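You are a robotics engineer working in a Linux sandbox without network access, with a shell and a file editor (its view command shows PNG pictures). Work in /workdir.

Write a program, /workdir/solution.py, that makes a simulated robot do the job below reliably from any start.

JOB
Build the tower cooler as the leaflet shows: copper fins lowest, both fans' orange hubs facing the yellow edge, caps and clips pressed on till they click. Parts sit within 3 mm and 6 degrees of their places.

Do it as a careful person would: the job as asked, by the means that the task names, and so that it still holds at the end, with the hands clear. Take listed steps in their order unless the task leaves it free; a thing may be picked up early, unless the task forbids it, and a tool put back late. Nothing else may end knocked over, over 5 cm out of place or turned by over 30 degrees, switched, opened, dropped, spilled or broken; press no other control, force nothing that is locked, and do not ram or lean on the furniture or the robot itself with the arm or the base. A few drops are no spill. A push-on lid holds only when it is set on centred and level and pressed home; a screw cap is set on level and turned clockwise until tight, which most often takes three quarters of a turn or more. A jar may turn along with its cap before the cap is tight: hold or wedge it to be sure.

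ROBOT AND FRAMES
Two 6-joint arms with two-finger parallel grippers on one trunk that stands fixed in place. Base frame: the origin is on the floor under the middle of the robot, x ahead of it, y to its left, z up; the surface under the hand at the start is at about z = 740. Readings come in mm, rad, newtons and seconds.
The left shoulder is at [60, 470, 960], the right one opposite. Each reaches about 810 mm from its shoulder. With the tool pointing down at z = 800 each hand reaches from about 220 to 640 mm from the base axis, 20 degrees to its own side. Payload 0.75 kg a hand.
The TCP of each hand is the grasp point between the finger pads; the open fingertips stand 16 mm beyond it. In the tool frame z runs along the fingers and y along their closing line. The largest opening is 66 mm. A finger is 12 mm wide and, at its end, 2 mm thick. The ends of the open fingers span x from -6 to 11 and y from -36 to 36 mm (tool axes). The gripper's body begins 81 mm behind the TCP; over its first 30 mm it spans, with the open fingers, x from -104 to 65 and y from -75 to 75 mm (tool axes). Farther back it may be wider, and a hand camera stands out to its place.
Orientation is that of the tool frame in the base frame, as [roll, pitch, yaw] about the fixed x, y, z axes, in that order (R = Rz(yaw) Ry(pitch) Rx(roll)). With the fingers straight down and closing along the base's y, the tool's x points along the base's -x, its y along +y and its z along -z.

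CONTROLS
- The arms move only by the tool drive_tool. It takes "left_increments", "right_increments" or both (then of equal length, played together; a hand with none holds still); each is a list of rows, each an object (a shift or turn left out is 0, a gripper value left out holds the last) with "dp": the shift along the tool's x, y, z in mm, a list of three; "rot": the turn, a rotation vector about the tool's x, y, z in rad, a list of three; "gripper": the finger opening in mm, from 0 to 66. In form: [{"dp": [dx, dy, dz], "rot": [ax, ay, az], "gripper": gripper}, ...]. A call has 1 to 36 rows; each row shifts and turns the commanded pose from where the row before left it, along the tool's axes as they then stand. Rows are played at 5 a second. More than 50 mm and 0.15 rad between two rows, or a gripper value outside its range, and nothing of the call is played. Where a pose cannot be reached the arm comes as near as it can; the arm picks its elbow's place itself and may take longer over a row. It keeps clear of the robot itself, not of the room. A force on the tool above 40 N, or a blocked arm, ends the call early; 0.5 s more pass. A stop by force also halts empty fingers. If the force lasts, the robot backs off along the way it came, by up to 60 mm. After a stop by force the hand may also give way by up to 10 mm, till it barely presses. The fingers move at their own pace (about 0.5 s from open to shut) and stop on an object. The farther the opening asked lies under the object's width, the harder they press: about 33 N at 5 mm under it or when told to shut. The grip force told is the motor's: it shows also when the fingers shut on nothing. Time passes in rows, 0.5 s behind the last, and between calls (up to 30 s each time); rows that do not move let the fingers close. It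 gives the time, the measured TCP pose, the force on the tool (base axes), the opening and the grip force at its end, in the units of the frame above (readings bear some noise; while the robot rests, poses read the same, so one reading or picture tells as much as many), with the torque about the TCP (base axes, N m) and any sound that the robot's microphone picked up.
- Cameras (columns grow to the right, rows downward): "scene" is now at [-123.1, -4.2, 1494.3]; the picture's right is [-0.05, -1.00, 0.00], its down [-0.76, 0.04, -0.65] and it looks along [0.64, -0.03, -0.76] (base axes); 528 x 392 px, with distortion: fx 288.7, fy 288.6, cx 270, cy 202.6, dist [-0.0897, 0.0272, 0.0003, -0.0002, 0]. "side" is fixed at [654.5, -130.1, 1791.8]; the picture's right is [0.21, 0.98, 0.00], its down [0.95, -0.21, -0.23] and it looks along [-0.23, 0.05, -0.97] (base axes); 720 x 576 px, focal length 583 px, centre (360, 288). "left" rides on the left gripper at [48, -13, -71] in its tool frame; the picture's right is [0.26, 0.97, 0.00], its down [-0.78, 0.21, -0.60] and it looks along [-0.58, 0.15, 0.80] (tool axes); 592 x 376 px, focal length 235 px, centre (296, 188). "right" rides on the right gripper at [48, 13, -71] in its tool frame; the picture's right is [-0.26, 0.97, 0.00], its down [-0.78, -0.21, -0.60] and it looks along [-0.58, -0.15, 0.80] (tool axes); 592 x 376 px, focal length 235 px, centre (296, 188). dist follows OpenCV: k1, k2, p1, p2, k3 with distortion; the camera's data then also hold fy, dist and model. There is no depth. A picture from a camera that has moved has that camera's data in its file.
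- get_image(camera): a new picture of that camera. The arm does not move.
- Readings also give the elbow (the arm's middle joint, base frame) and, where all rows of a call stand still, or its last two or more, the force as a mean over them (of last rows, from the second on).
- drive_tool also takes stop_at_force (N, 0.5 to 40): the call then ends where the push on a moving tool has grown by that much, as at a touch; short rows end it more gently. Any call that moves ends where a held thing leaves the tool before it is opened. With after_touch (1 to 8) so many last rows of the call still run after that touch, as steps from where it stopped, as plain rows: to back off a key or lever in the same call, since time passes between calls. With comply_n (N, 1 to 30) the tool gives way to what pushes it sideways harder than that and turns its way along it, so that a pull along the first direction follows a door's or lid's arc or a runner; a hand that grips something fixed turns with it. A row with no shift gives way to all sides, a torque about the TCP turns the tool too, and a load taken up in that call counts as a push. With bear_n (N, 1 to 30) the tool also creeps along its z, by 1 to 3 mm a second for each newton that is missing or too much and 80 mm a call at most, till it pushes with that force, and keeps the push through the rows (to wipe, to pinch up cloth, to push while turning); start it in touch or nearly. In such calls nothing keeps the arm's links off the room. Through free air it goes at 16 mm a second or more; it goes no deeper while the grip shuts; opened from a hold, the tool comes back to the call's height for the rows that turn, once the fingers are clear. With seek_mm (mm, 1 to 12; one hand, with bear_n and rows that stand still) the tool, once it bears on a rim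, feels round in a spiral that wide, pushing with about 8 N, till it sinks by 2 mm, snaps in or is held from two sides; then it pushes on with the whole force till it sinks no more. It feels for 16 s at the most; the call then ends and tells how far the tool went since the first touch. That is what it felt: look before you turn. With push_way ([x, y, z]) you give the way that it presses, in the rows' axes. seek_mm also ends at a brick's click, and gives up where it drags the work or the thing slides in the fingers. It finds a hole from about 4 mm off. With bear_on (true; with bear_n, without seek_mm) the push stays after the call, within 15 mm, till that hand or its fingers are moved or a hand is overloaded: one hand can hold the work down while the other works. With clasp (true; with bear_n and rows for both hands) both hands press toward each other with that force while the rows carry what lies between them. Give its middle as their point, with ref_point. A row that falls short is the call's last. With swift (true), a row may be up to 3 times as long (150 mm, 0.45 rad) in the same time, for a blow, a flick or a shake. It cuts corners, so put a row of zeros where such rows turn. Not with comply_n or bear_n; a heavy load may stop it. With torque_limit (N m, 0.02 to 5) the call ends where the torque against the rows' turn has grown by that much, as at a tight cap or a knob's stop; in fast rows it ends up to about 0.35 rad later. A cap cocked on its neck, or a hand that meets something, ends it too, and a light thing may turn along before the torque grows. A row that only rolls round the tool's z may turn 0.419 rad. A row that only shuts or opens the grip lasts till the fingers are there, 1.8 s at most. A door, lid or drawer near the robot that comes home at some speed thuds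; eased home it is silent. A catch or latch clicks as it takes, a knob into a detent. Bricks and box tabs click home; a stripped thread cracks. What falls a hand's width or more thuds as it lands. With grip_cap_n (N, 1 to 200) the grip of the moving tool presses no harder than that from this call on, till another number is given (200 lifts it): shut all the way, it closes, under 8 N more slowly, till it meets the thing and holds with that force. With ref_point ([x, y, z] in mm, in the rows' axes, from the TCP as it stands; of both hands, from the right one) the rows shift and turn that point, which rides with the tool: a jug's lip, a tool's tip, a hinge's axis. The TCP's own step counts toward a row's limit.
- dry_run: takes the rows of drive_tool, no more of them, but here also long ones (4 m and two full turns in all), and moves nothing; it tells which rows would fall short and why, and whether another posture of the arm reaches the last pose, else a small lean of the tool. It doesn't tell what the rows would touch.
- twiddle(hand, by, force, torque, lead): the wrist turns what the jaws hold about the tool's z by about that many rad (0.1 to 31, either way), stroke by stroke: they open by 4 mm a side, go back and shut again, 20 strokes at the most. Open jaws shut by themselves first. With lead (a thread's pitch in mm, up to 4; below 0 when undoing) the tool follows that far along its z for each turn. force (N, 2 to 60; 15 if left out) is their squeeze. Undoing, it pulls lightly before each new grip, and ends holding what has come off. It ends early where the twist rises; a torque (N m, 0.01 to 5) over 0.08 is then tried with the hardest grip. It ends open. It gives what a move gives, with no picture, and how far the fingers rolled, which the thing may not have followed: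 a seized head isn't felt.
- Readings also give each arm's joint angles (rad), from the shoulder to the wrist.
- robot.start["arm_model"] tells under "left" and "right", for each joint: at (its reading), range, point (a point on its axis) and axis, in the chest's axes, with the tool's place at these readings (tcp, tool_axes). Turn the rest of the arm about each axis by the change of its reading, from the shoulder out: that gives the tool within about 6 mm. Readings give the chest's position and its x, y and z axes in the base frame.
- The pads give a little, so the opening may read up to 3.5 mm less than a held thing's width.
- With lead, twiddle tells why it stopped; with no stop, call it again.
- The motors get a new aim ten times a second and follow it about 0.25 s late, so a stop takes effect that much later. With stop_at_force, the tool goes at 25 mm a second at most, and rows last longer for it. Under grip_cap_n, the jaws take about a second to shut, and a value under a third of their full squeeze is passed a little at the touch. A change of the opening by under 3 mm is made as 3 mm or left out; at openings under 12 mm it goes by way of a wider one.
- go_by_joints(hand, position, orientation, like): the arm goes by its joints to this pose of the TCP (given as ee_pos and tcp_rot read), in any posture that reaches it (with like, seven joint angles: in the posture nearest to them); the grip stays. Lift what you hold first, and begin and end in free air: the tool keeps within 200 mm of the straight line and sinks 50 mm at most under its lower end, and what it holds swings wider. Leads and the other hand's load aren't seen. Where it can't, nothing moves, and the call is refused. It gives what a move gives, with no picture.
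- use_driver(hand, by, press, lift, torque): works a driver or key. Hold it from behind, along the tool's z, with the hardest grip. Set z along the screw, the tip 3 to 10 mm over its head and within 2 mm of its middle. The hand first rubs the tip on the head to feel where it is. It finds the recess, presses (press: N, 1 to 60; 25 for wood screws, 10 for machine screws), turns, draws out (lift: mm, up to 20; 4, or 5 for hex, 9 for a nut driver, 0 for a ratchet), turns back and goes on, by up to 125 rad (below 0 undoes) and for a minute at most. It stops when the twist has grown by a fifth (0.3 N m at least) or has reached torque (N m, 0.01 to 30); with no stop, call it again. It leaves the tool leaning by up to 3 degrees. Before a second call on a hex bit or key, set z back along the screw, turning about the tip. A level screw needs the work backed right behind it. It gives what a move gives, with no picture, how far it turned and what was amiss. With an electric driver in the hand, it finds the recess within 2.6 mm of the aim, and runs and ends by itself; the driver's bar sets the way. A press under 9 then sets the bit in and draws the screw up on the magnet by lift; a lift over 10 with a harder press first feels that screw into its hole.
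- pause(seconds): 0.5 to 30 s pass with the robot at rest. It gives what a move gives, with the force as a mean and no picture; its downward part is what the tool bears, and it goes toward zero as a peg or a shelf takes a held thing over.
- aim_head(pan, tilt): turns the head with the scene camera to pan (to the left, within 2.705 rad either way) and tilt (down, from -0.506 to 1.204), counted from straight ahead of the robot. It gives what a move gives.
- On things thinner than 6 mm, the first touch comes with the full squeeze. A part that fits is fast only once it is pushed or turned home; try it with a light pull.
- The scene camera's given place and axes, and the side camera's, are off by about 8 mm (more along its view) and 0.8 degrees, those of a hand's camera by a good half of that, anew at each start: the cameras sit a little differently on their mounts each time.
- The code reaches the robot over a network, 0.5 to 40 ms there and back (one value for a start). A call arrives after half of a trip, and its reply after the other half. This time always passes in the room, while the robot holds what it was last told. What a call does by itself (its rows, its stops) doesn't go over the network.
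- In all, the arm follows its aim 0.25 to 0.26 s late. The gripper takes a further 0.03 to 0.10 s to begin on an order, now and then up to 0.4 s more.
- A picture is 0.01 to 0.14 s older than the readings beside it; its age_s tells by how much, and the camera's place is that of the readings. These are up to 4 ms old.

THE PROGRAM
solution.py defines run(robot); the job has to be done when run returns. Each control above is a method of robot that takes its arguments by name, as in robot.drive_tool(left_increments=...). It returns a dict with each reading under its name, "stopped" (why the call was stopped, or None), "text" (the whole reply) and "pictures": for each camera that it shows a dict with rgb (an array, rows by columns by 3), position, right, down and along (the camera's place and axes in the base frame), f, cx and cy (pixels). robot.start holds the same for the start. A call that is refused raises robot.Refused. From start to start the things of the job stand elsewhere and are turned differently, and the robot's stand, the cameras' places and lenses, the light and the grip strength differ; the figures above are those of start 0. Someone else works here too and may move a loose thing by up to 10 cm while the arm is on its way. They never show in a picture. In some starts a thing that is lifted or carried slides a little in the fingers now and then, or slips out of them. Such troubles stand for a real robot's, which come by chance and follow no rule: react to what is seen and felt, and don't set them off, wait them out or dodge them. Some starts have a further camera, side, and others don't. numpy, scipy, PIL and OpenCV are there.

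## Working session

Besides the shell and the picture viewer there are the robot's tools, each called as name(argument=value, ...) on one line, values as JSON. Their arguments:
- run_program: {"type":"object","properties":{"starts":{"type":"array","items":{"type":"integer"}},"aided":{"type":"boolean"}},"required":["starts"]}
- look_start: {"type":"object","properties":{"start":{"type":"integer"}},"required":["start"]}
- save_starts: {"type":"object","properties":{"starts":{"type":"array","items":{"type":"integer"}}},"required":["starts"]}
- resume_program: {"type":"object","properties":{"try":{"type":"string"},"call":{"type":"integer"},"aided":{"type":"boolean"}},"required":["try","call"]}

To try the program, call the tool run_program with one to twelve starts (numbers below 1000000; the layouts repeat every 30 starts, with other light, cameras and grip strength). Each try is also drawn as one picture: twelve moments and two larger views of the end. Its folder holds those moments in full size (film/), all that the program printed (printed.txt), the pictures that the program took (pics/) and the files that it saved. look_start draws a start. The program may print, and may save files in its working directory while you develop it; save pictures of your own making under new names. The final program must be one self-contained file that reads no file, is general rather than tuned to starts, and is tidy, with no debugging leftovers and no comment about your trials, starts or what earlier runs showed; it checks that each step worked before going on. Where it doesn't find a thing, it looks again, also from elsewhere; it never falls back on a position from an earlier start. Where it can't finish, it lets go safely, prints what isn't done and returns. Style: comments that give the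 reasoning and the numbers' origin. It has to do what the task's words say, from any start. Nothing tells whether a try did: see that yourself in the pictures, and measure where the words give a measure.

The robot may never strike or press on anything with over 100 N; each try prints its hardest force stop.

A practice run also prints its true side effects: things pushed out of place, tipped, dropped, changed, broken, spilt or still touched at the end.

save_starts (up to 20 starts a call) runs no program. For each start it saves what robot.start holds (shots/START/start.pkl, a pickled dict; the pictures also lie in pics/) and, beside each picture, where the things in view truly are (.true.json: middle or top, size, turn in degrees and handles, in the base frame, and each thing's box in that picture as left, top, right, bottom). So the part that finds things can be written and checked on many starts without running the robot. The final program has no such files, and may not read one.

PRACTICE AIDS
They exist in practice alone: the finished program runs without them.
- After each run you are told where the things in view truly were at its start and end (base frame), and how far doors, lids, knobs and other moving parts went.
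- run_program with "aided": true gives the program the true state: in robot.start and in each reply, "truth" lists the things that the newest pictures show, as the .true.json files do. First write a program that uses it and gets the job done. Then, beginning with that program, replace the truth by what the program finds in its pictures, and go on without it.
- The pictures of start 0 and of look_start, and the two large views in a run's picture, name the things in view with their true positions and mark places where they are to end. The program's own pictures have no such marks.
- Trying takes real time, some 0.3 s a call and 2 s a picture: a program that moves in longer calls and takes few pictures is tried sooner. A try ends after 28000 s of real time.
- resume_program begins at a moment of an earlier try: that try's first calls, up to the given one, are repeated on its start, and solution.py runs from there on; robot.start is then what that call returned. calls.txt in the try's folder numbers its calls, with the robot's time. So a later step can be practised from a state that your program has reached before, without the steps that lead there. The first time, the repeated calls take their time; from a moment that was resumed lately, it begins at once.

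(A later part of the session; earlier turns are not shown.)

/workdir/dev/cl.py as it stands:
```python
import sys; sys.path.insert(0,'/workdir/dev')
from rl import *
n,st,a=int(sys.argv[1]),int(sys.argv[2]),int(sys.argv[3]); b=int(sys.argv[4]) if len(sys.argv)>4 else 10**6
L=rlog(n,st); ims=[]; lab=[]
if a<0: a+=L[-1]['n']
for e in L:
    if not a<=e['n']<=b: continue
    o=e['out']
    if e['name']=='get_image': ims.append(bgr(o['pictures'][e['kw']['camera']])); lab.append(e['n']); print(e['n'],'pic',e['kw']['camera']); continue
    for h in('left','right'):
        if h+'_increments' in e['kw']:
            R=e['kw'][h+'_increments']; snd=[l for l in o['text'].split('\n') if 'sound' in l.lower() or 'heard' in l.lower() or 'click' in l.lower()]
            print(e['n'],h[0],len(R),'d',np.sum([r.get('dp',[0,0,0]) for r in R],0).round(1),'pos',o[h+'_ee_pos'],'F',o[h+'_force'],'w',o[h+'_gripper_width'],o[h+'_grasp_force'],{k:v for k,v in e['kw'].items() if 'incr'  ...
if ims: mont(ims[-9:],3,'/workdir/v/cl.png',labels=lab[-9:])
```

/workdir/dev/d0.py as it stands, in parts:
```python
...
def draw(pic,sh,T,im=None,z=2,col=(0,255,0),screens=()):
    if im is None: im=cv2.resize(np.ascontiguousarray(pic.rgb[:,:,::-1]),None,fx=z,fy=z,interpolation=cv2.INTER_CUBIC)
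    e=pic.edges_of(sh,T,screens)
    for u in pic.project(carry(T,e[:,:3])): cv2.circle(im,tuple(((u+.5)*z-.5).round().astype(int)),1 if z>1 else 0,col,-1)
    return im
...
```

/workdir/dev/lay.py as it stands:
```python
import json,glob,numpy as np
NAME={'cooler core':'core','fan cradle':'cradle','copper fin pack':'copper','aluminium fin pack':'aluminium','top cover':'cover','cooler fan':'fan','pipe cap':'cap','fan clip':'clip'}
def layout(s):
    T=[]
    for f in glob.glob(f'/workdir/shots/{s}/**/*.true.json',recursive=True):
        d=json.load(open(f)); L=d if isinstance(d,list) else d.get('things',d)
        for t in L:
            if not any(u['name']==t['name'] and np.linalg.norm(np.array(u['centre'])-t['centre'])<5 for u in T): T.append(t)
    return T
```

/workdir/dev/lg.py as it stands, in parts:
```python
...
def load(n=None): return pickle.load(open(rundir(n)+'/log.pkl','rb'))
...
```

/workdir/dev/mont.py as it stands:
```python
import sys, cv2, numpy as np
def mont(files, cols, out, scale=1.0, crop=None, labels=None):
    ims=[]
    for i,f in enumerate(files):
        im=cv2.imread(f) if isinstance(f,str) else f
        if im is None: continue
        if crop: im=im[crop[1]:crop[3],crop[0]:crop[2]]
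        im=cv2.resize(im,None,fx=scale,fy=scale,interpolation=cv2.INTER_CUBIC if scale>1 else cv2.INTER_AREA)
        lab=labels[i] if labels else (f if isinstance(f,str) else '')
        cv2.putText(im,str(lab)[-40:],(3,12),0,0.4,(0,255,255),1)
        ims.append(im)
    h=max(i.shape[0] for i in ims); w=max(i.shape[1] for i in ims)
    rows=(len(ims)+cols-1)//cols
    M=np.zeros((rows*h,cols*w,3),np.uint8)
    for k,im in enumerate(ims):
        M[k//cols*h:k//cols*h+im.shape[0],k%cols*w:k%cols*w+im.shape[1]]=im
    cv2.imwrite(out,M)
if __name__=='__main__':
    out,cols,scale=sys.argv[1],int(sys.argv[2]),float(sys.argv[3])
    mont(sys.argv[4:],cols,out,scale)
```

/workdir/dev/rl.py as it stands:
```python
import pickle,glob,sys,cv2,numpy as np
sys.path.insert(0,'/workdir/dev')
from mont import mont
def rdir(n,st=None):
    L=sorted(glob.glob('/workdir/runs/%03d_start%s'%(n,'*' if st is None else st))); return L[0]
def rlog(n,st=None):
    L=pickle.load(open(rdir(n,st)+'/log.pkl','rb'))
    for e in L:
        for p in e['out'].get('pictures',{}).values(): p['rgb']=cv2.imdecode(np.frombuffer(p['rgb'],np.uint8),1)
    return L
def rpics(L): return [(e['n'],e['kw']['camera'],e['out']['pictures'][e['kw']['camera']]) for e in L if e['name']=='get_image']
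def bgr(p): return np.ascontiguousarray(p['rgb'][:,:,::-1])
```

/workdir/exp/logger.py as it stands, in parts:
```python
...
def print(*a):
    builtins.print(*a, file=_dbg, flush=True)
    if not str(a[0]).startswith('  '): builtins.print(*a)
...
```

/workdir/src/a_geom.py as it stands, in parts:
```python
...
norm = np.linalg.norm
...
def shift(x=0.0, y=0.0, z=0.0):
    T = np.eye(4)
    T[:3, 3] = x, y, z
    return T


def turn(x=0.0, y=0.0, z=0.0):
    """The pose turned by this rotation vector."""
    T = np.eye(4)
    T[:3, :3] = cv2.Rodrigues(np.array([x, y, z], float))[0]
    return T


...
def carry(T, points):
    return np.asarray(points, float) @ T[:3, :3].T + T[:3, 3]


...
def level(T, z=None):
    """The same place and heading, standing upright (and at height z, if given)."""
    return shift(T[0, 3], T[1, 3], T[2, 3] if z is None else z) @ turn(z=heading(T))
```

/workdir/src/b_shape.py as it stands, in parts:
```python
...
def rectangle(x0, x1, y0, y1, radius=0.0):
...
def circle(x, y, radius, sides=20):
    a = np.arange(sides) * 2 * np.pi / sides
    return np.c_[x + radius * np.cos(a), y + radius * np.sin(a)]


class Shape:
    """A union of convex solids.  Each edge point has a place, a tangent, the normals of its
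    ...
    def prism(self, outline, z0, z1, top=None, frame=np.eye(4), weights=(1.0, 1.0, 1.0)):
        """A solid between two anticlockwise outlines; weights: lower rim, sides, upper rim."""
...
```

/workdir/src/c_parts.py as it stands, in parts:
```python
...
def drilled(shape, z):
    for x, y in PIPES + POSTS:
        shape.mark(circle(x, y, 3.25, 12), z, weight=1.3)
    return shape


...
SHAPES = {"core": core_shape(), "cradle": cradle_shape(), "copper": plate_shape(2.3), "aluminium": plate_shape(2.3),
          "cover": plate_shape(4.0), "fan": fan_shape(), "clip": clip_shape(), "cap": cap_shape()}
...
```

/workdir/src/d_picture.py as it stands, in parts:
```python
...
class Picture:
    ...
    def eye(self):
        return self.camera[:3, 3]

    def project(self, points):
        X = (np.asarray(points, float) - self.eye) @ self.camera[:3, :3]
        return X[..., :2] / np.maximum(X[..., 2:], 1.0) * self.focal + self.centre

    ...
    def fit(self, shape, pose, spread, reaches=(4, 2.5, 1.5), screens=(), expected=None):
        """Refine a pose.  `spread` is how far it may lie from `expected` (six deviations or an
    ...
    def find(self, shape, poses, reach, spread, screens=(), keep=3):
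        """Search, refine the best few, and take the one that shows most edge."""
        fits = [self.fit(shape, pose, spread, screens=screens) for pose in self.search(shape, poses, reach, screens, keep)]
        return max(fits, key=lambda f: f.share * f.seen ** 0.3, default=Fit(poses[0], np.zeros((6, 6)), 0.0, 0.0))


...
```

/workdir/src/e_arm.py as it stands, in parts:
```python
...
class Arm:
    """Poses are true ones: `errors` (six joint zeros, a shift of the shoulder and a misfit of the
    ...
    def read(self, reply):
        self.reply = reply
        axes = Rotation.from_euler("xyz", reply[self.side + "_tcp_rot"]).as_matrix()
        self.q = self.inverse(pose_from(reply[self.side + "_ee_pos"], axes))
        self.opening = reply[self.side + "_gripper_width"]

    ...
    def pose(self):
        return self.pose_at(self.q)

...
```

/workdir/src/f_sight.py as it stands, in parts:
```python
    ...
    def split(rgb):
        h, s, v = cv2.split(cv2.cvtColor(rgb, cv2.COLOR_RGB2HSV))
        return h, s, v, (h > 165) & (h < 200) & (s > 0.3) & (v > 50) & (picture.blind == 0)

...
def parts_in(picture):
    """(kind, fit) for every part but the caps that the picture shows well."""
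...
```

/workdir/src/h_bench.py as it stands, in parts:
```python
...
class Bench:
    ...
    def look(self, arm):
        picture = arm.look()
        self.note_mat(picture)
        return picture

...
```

View /workdir/v/cl.png

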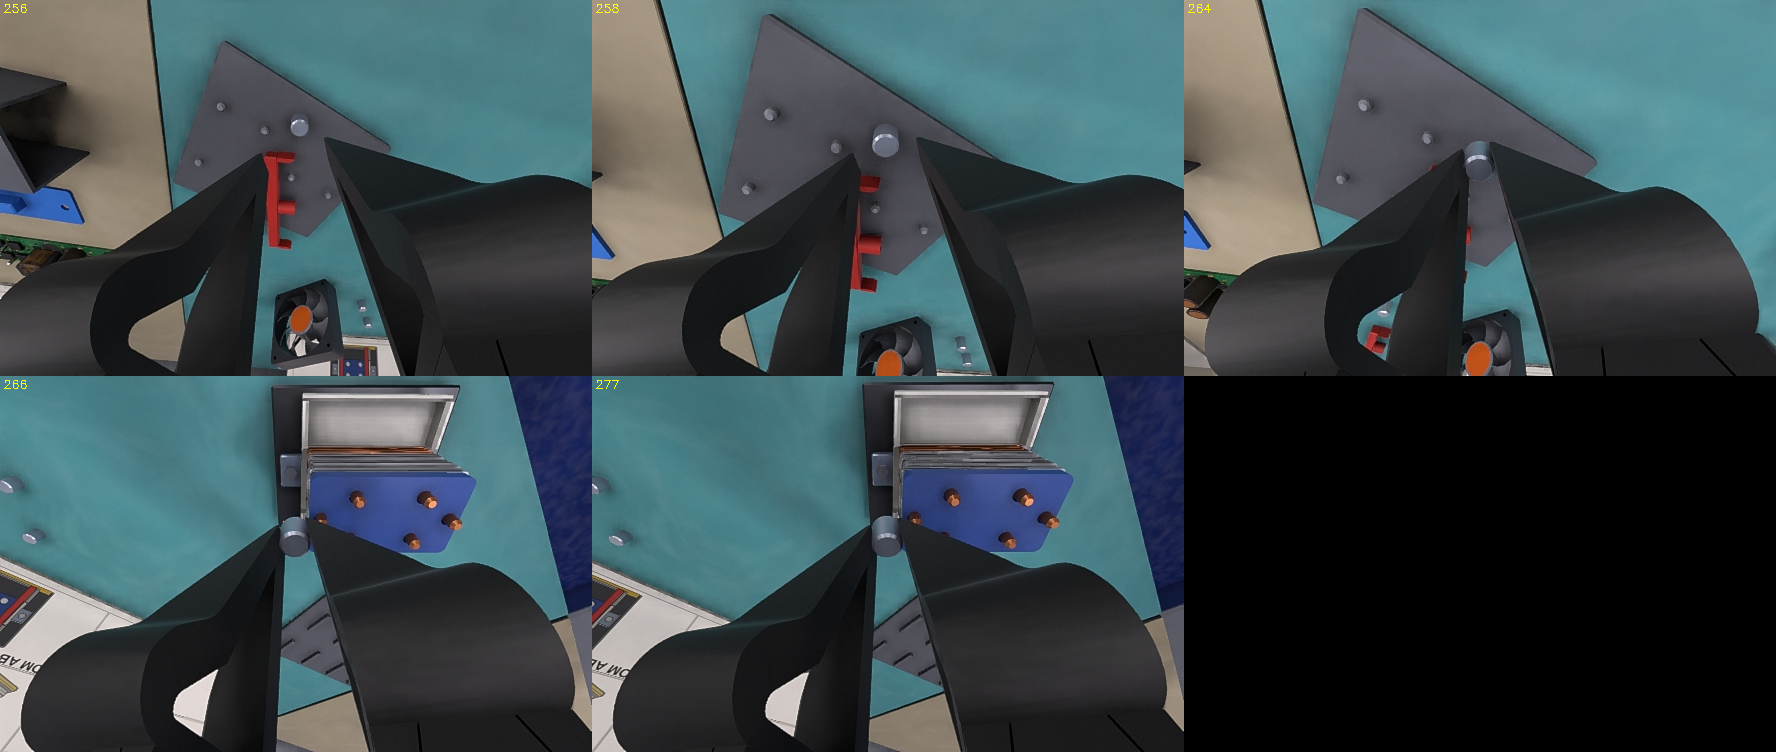

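```bash
cd /workdir
python dev/cl.py 20 16 400 414 | cut -c1-170; python - <<'E'
import sys; sys.path.insert(0,'/workdir/dev')
from rl import *
L=rlog(20,16)
for e in L:
    h=[l for l in e['out']['text'].split('\n') if 'heard' in l]
    if h: print(e['n'],h,end='; ')
ims=[];lab=[]
for e in L:
    if e['name']=='get_image' and e['n'] in (258,264,266,277,307,313,315,326,354,360,362,392):
        p=bgr(e['out']['pictures'][e['kw']['camera']]); ims.append(cv2.resize(p[115:195,255:335],None,fx=5,fy=5,interpolation=cv2.INTER_CUBIC)); lab.append(e['n'])
mont(ims,4,'/workdir/v/a.png',labels=lab)
E
```

```text
400 pic right
401 r 5 d [-27.9  -5.5   6.9] pos [300.1, -9.3, 879.6] F [-2.2, -4.0, 0.2] w 11.1 24.0   
402 r 1 d [2.  0.4 6.4] pos [300.9, -7.8, 874.9] F [-1.7, -1.5, -0.2] w 11.1 24.2   
403 r 1 d [3.7 0.5 4.7] pos [300.2, -8.1, 871.7] F [-0.2, -0.1, 0.7] w 11.1 23.6   
404 r 1 d [-4.4  2.3 -1. ] pos [301.8, -9.5, 868.9] F [-1.2, -3.6, 0.5] w 11.1 24.0   
405 r 1 d [1.9 2.2 2.4] pos [299.6, -7.2, 868.1] F [-0.5, -2.1, 0.0] w 11.1 24.0   
406 r 1 d [ 0.2 -5.3 -3.1] pos [300.1, -6.9, 867.7] F [0.8, 1.3, 0.7] w 11.1 23.6   
407 r 1 d [ 3.4 -0.3  7. ] pos [300.6, -7.5, 865.6] F [-1.0, -2.2, 0.7] w 11.1 24.2   
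408 r 7 d [ 3.3  1.4 12.4] pos [300.1, -8.3, 858.1] F [-3.8, -5.1, 11.0] w 11.1 23.8   ['heard: snap']
409 r 2 d [ 1.7  1.5 -2.3] pos [299.9, -8.5, 858.1] F [-0.3, -1.2, 5.0] w 11.1 23.9   
410 r 2 d [6.  0.6 7. ] pos [300.1, -8.5, 858.1] F [-1.1, -0.2, 10.2] w 11.1 23.8   
411 r 2 d [4.4 0.5 4.9] pos [300.3, -8.6, 857.3] F [-0.6, 0.4, 14.8] w 11.1 23.8   
412 r 2 d [4.4 0.4 4.9] pos [300.1, -8.8, 855.4] F [0.3, 0.0, 15.6] w 11.1 24.0   
413 r 2 d [-20.   -2.2 -25.1] pos [299.6, -8.5, 855.3] F [-0.6, 0.3, -1.7] w 11.0 23.9   
414 r 4 d [0. 0. 0.] pos [298.5, -8.3, 855.4] F [-1.0, -1.1, 0.8] w 21.0 0.0   
285 ['heard: snap']; 333 ['heard: snap']; 370 ['heard: snap']; 408 ['heard: snap']; 
```

View /workdir/v/a.png

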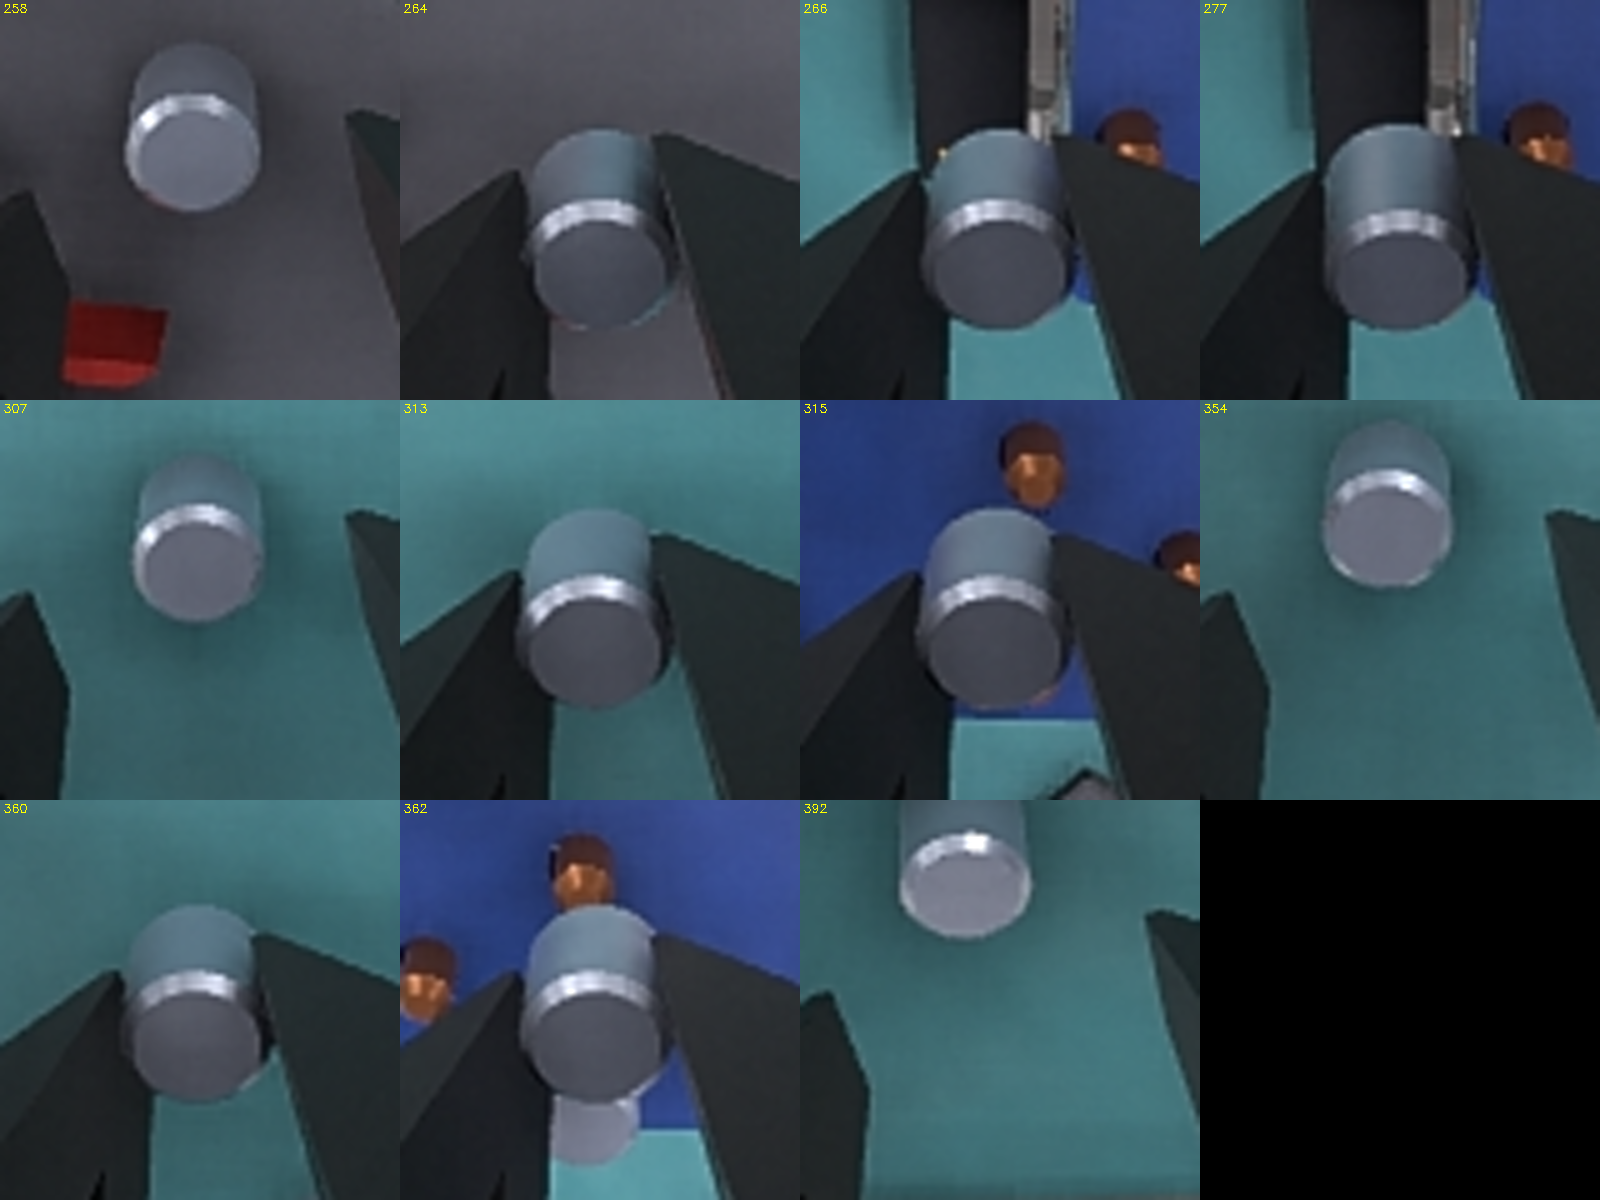

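```bash
cd /workdir; python dev/cl.py 20 16 468 546 | grep -c pic; python - <<'E'
import sys; sys.path.insert(0,'/workdir/dev')
from rl import *
L=rlog(20,16)
ims=[];lab=[]
for e in L:
    if e['name']=='get_image' and e['n'] in (75,76,80,81,82,83,266):
        p=bgr(e['out']['pictures'][e['kw']['camera']]); ims.append(cv2.resize(p[0:200,170:450],None,fx=3,fy=3,interpolation=cv2.INTER_CUBIC)); lab.append(e['n'])
mont(ims[:4],2,'/workdir/v/a.png',labels=lab)
E
```

```text
12
```

View /workdir/v/a.png

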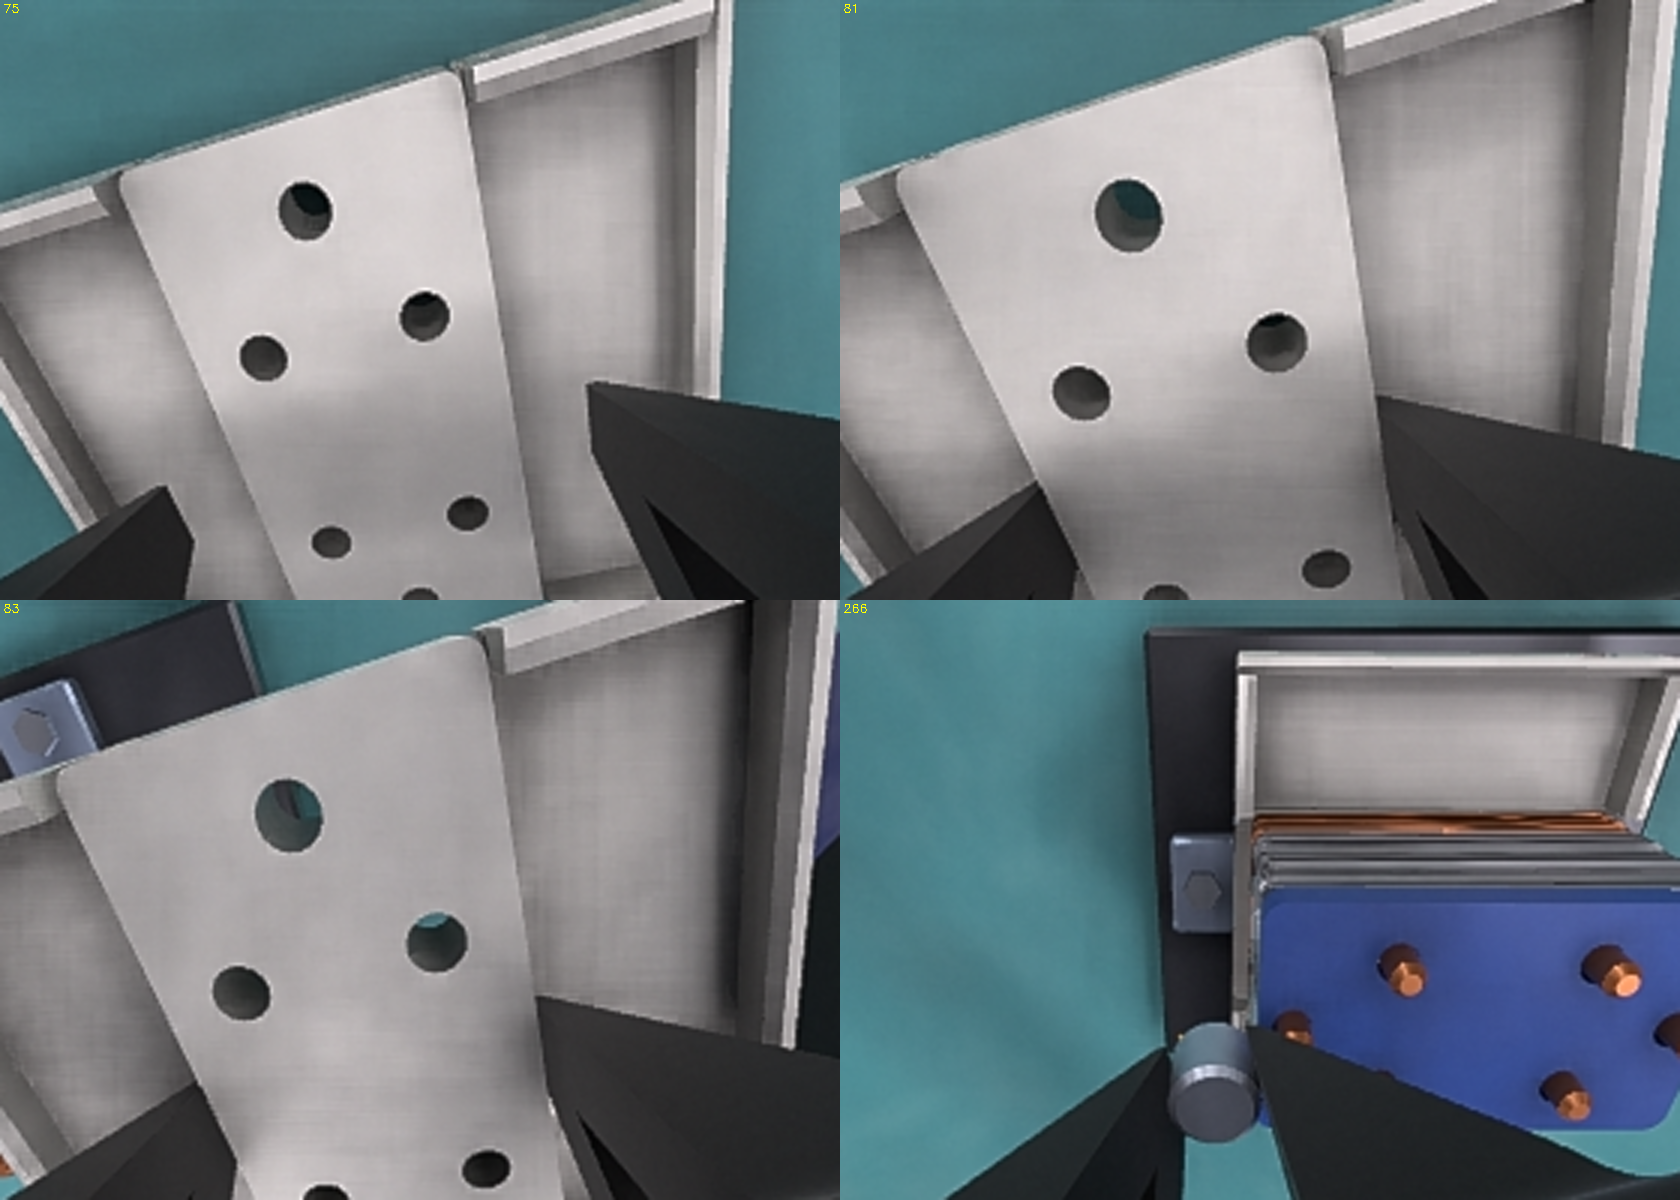

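View /workdir/v/cl.png

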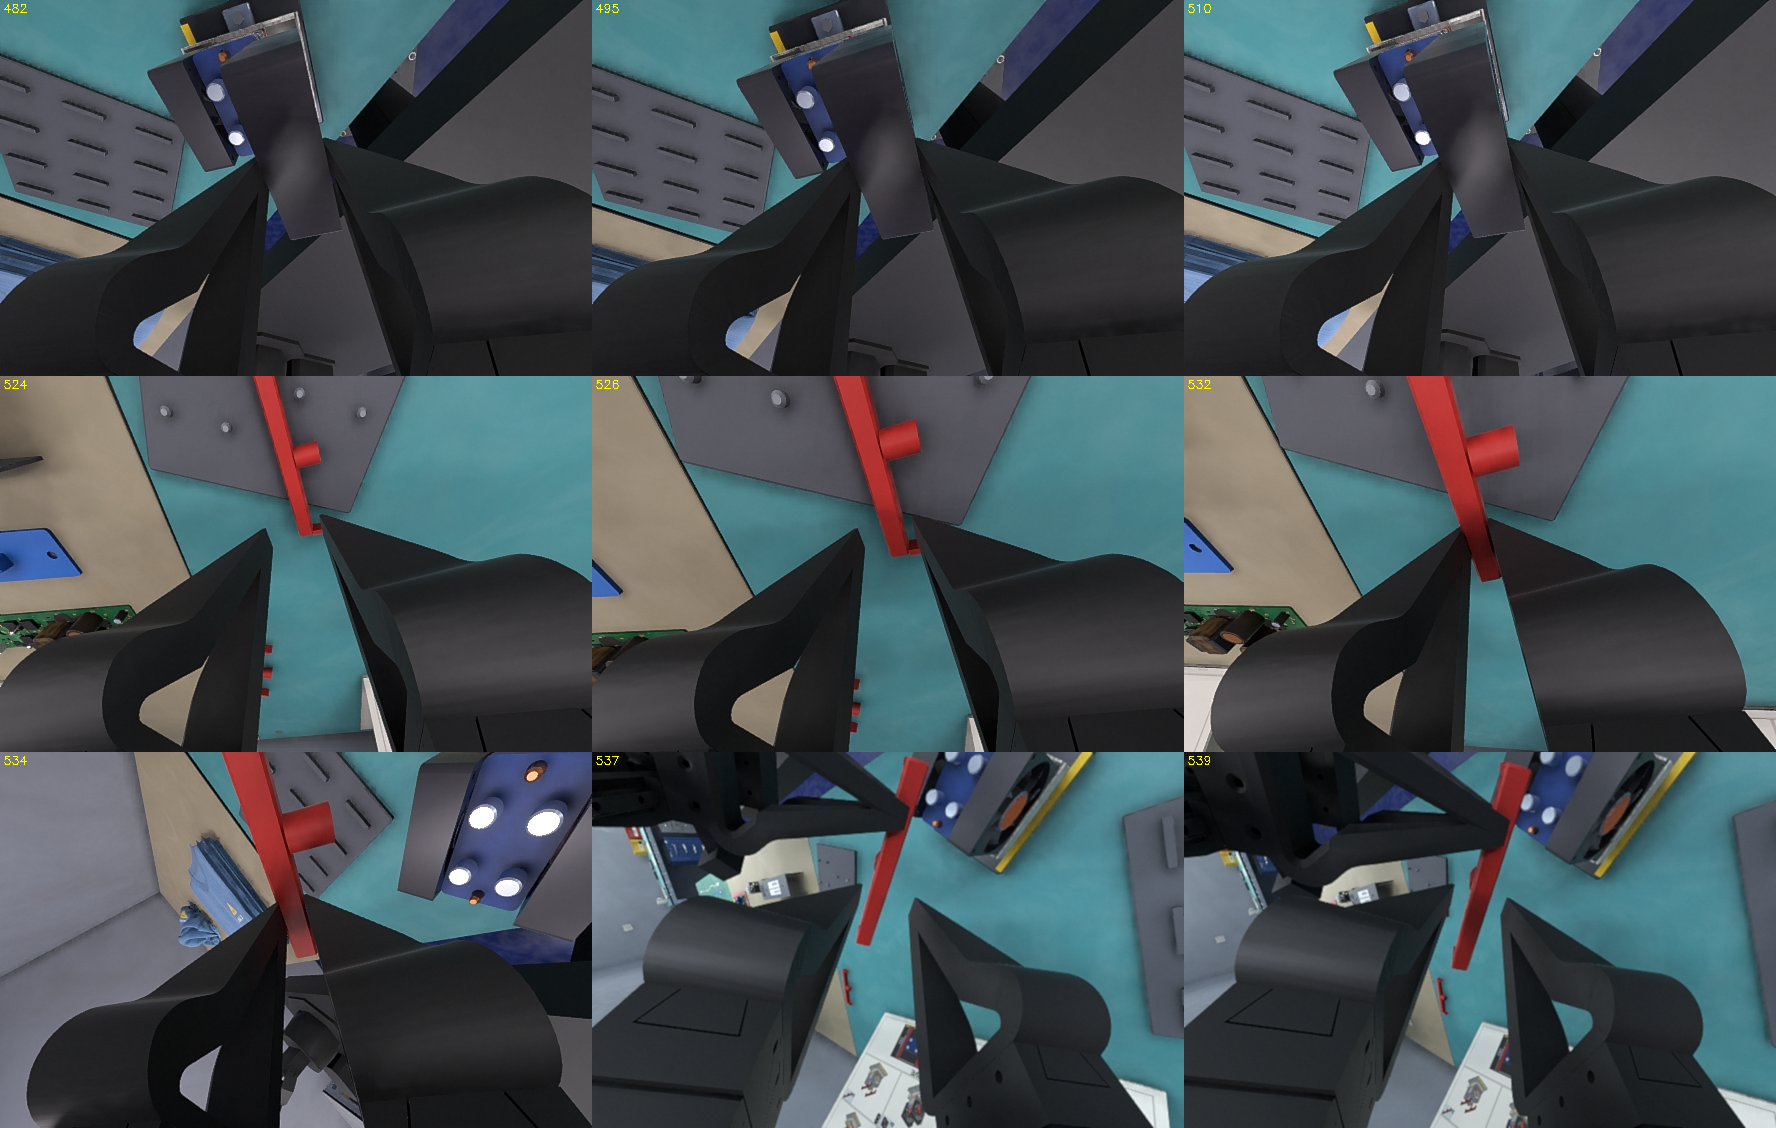

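```bash
cd /workdir; cat > dev/m5.py <<'E'
exec(open('/workdir/dev/d0.py').read())
def pics_of(n,st,ns):
    """pictures with calibrated camera poses, from the run's saved state"""
    f=sorted(glob.glob(f'/workdir/runs/{n:03d}_start{st}/state_*.pkl'),key=lambda f:int(f.split('_')[-1][:-4]))[-1]; d=pickle.load(open(f,'rb')); arms={}
    for a in d['arms']:
        A=Arm.__new__(Arm); A.__dict__.update(a); A.load=None; arms[a['side']]=A
    L=rlog(n,st); out={}
    for e in L:
        o=e['out']
        if 'left_gripper_width' in o:
            for A in arms.values(): A.opening=o[A.side+'_gripper_width']
        if e['name']=='get_image' and e['n'] in ns:
            A=arms[e['kw']['camera']]; A.robot=type('R',(),{'get_image':lambda s,**k:o})(); p=A.look(); p.tool=A.pose; p.opening=A.opening; p.truth=o.get('truth'); p.n=e['n']; out[e['n']]=p
    return out
def state(n,st,k): return pickle.load(open(f'/workdir/runs/{n:03d}_start{st}/state_{k}.pkl','rb'))
def tune(make,P,items,spread,steps=(0.8,0.4,0.2)):
    def score(P,upd=False):
        sh=make(**P); s=0
        for it in items:
            f=it[0].fit(sh,it[1],spread,(2.5,1.5)); s+=f.share
            if upd: it[1]=f.pose
        return s/len(items)
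    for _ in range(3): best=score(P,True)
    print('start',round(best,3))
    for h in steps:
        for _ in range(2):
            for k in P:
                for sg in (1,-1):
                    Q=dict(P); Q[k]=round(P[k]+sg*h,2); s=score(Q)
                    if s>best+0.001: P=Q; best=score(P,True); break
    print(round(best,3),P); return P
def crops(items,sh,f,z=4,w=110):
    ims=[]
    for p,T in items:
        im=draw(p,sh,T,z=z); c=np.clip(p.project(carry(T,np.vstack([s[2] for s in sh.solids]).mean(0))),(w,w),p.size-w).astype(int); ims.append(im[(c[1]-w)*z:(c[1]+w)*z,(c[0]-w)*z:(c[0]+w)*z])
    mont(ims,2 if len(ims)<5 else 3,f,1 if len(ims)<5 else .66)
E
cat > dev/m6.py <<'E'
exec(open('/workdir/dev/m5.py').read())
def clip(z0=14,top=24,hw=5,y1=51.5,y0=48.2,lw=4.5,lz=1,lc=6,ly=50.8,r=6):
    s = Shape(2.0).prism(rectangle(-hw, hw, -y1, y1), z0, top)
    s.prism(circle(0, 0, r), 0, z0, weights=(1, 1, 0))
    for flip in (np.eye(4), turn(z=np.pi)):
        s.prism(rectangle(-lw, lw, y0, y1), lc, z0, frame=flip, weights=(0, 1, 0))
        s.prism(rectangle(-lw, lw, ly, y1), lz, lc, rectangle(-lw, lw, y0, y1), flip, (0.6, 0.6, 0))
    return s
items=[]
for n,st,k,ns in ((20,16,522,(524,526,532)),):
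    pics=pics_of(n,st,ns); T=[T for kk,T in state(n,st,k)['parts'] if kk=='clip']; T=min(T,key=lambda T:norm(T[:2,3]-pics[ns[0]].tool[:2,3]))
    for m in ns:
        f=pics[m].find(clip(),[shift(z=z)@T for z in ((0,) if m<530 else (22,25,28))],10,(3,10,10,.1,.1,.1)); items.append([pics[m],f.pose]); print(m,f.share)
L=rlog(19,27); ns=[e['n'] for e in L if e['name']=='get_image' and 66<e['n']<86]; print(ns)
pics=pics_of(19,27,ns)
for m in ns:
    for kind,f in parts_in(pics[m]):
        if kind=='clip' and norm(f.pose[:3,3]-pics[m].eye)<200: items.append([pics[m],f.pose]); print(m,f.share)
P=tune(clip,dict(z0=14,y1=51.5,y0=48.2,lw=4.5,lz=1,lc=6,ly=50.8,r=6,hw=5,top=24),items,(3,3,3,.1,.1,.1))
crops(items[:4],clip(**P),'/workdir/v/a.png')
E
python dev/m6.py
```

```text
524 0.8650473362921559
526 0.8278391278488983
532 0.7585940862022686
[73, 75, 81]
73 0.7190962714116123
75 0.7791928855966056
start 0.753
0.815 {'z0': 15.0, 'y1': 51.5, 'y0': 48.2, 'lw': 4.9, 'lz': 1.4, 'lc': 5.2, 'ly': 50.8, 'r': 5.8, 'hw': 5, 'top': 24}
```

View /workdir/v/a.png

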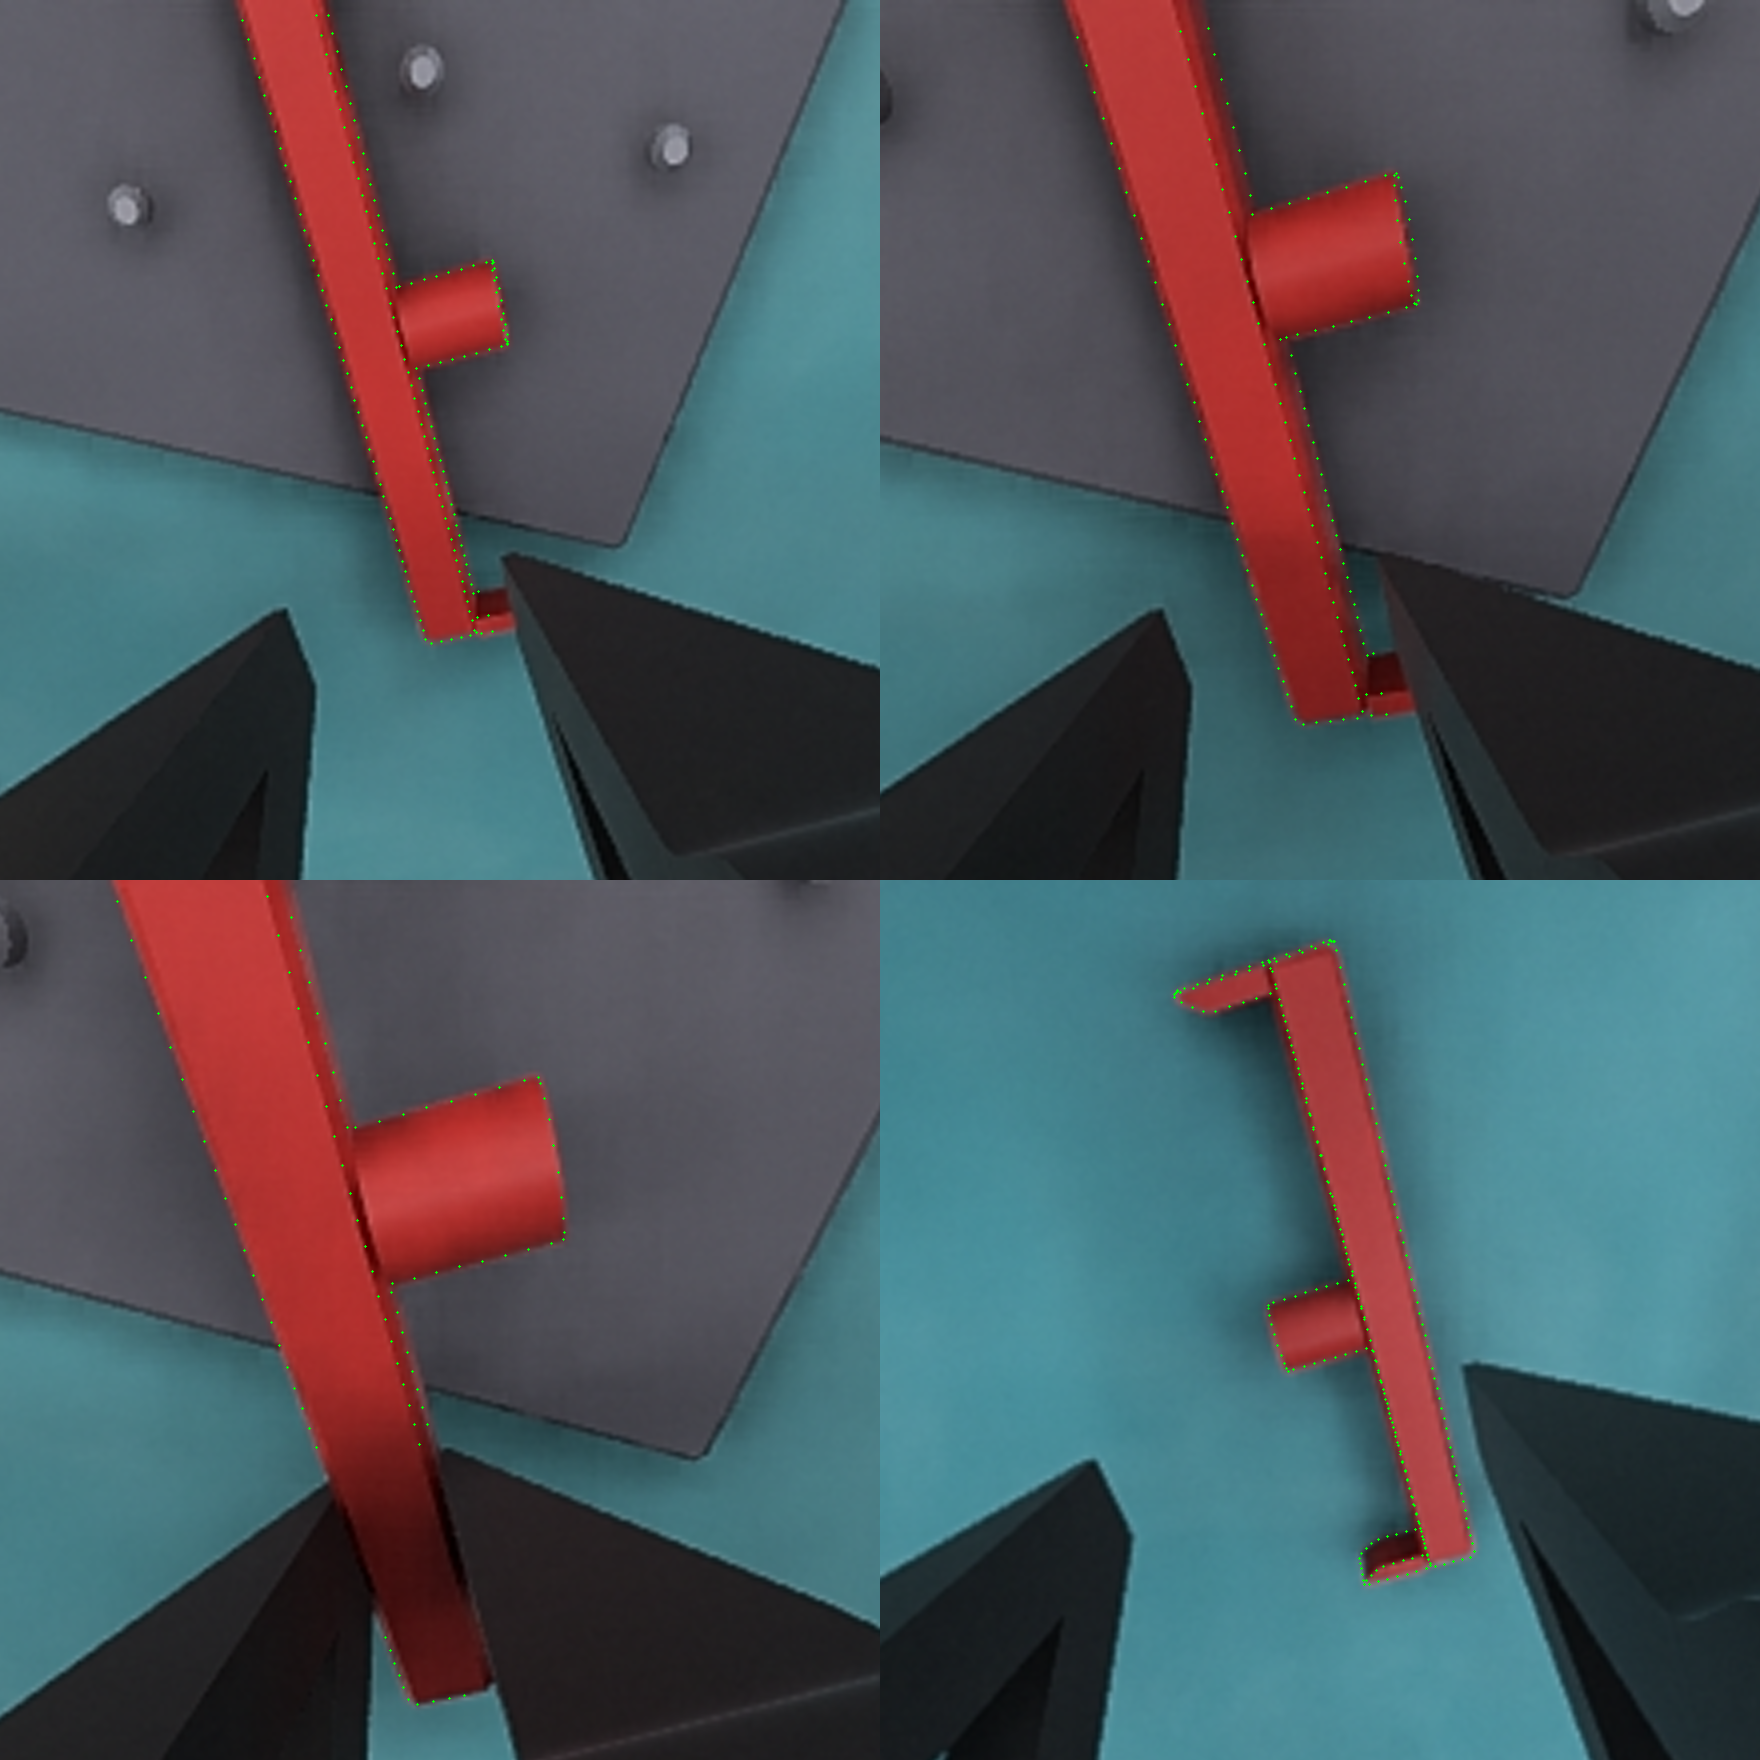

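```bash
cd /workdir; cat > dev/m7.py <<'E'
exec(open('/workdir/dev/m5.py').read())
def cradle(top=22,ch=19,fy=49.5,fx=42.5,iy=48.1,ix=40.5,y0=24,floor=9,deck=16,cr=3):
    s = Shape(3.0).prism(rectangle(-44.1, 44.1, -51, 51), 0, floor, weights=(0.6, 0.6, 0))
    s.prism(rectangle(-44.1, 44.1, -22.1, 22.1, cr), floor, deck, weights=(0.3, 0, 1))
    for flip in (np.eye(4), turn(z=np.pi)):
        for wall, rim in (((-44.1, 44.1, iy, 51), (-44.1, 44.1, fy, 51)),
                          ((ix, 44.1, y0, iy), (fx, 44.1, y0, iy)),
                          ((-44.1, -ix, y0, iy), (-44.1, -fx, y0, iy))):
            s.prism(rectangle(*wall), floor, ch, frame=flip, weights=(0.3, 0, 0))
            s.prism(rectangle(*wall), ch, top, rectangle(*rim), flip, weights=(0.4, 0, 0.6))
    return drilled(s, deck)
items=[]
for n,st,a,b in ((20,16,71,84),(20,29,122,135),(19,18,86,99)):
    L=rlog(n,st); ns=[e['n'] for e in L if e['name']=='get_image' and a<e['n']<b][:3]; pics=pics_of(n,st,ns); T=[T for kk,T in state(n,st,a)['parts'] if kk=='cradle'][0]
    for i,m in enumerate(ns):
        f=pics[m].find(SHAPES['cradle'],[shift(z=z)@T for z in ((0,) if i<2 else (22,25,28))],10,(3,3,3,.02,.02,.1)); items.append([pics[m],f.pose]); print(m,round(f.share,2),end='; ')
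P=tune(cradle,dict(top=22,ch=19,fy=49.5,fx=42.5,iy=48.1,ix=40.5,y0=24,floor=9,cr=3),items,(3,3,3,.1,.1,.1))
def cap(h=12,c=11,r=6,rt=5):
    s = Shape(1.2).prism(circle(0, 0, r, 24), 0, c, weights=(0.4, 0.6, 0))
    return s.prism(circle(0, 0, r, 24), c, h, circle(0, 0, rt, 24), weights=(0.6, 0, 1))
ns=(256,258,305,307,352,354,390,392); pics=pics_of(20,16,ns); it2=[]
for m in ns:
    T=min([T for kk,T in state(20,16,254)['parts'] if kk=='cap'],key=lambda T:norm(T[:2,3]-pics[m].tool[:2,3])); T=level(T,748 if T[2,3]>745 else 740)
    f=pics[m].find(cap(),[T],8,(10,10,.05,.01,.01,.01)); it2.append([pics[m],f.pose]); print(m,round(f.share,2),f.pose[:3,3],end='; ')
Q=tune(cap,dict(h=12,c=11,r=6,rt=5),it2,(3,3,.01,.001,.001,.001),(.3,.1))
crops([items[1],items[4]],cradle(**P),'/workdir/v/a.png')
E
python dev/m7.py
```

```text
73 0.89; 75 0.83; 81 0.74; 125 0.83; 127 0.87; 133 0.8; 88 0.89; 90 0.83; 96 0.74; start 0.766
0.832 {'top': 19.6, 'ch': 18.2, 'fy': 49.5, 'fx': 42.5, 'iy': 47.7, 'ix': 40.5, 'y0': 24.8, 'floor': 10.2, 'cr': 2.2}
256 0.83 [ 328.23 -339.03  748.  ]; 258 0.85 [ 328.41 -339.05  748.  ]; 305 0.84 [ 544.46 -381.83  740.  ]; 307 0.82 [ 545.02 -382.2   740.  ]; 352 0.78 [ 566.63 -186.89  740.  ]; 354 0.86 [ 567.2 -186.7  740. ]; 390 0.02 [ 556.98 -190.6   740.  ]; 392 0.87 [ 615.64 -156.6   740.  ]; start 0.732
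0.755 {'h': 12.6, 'c': 11.1, 'r': 6, 'rt': 5.1}
```

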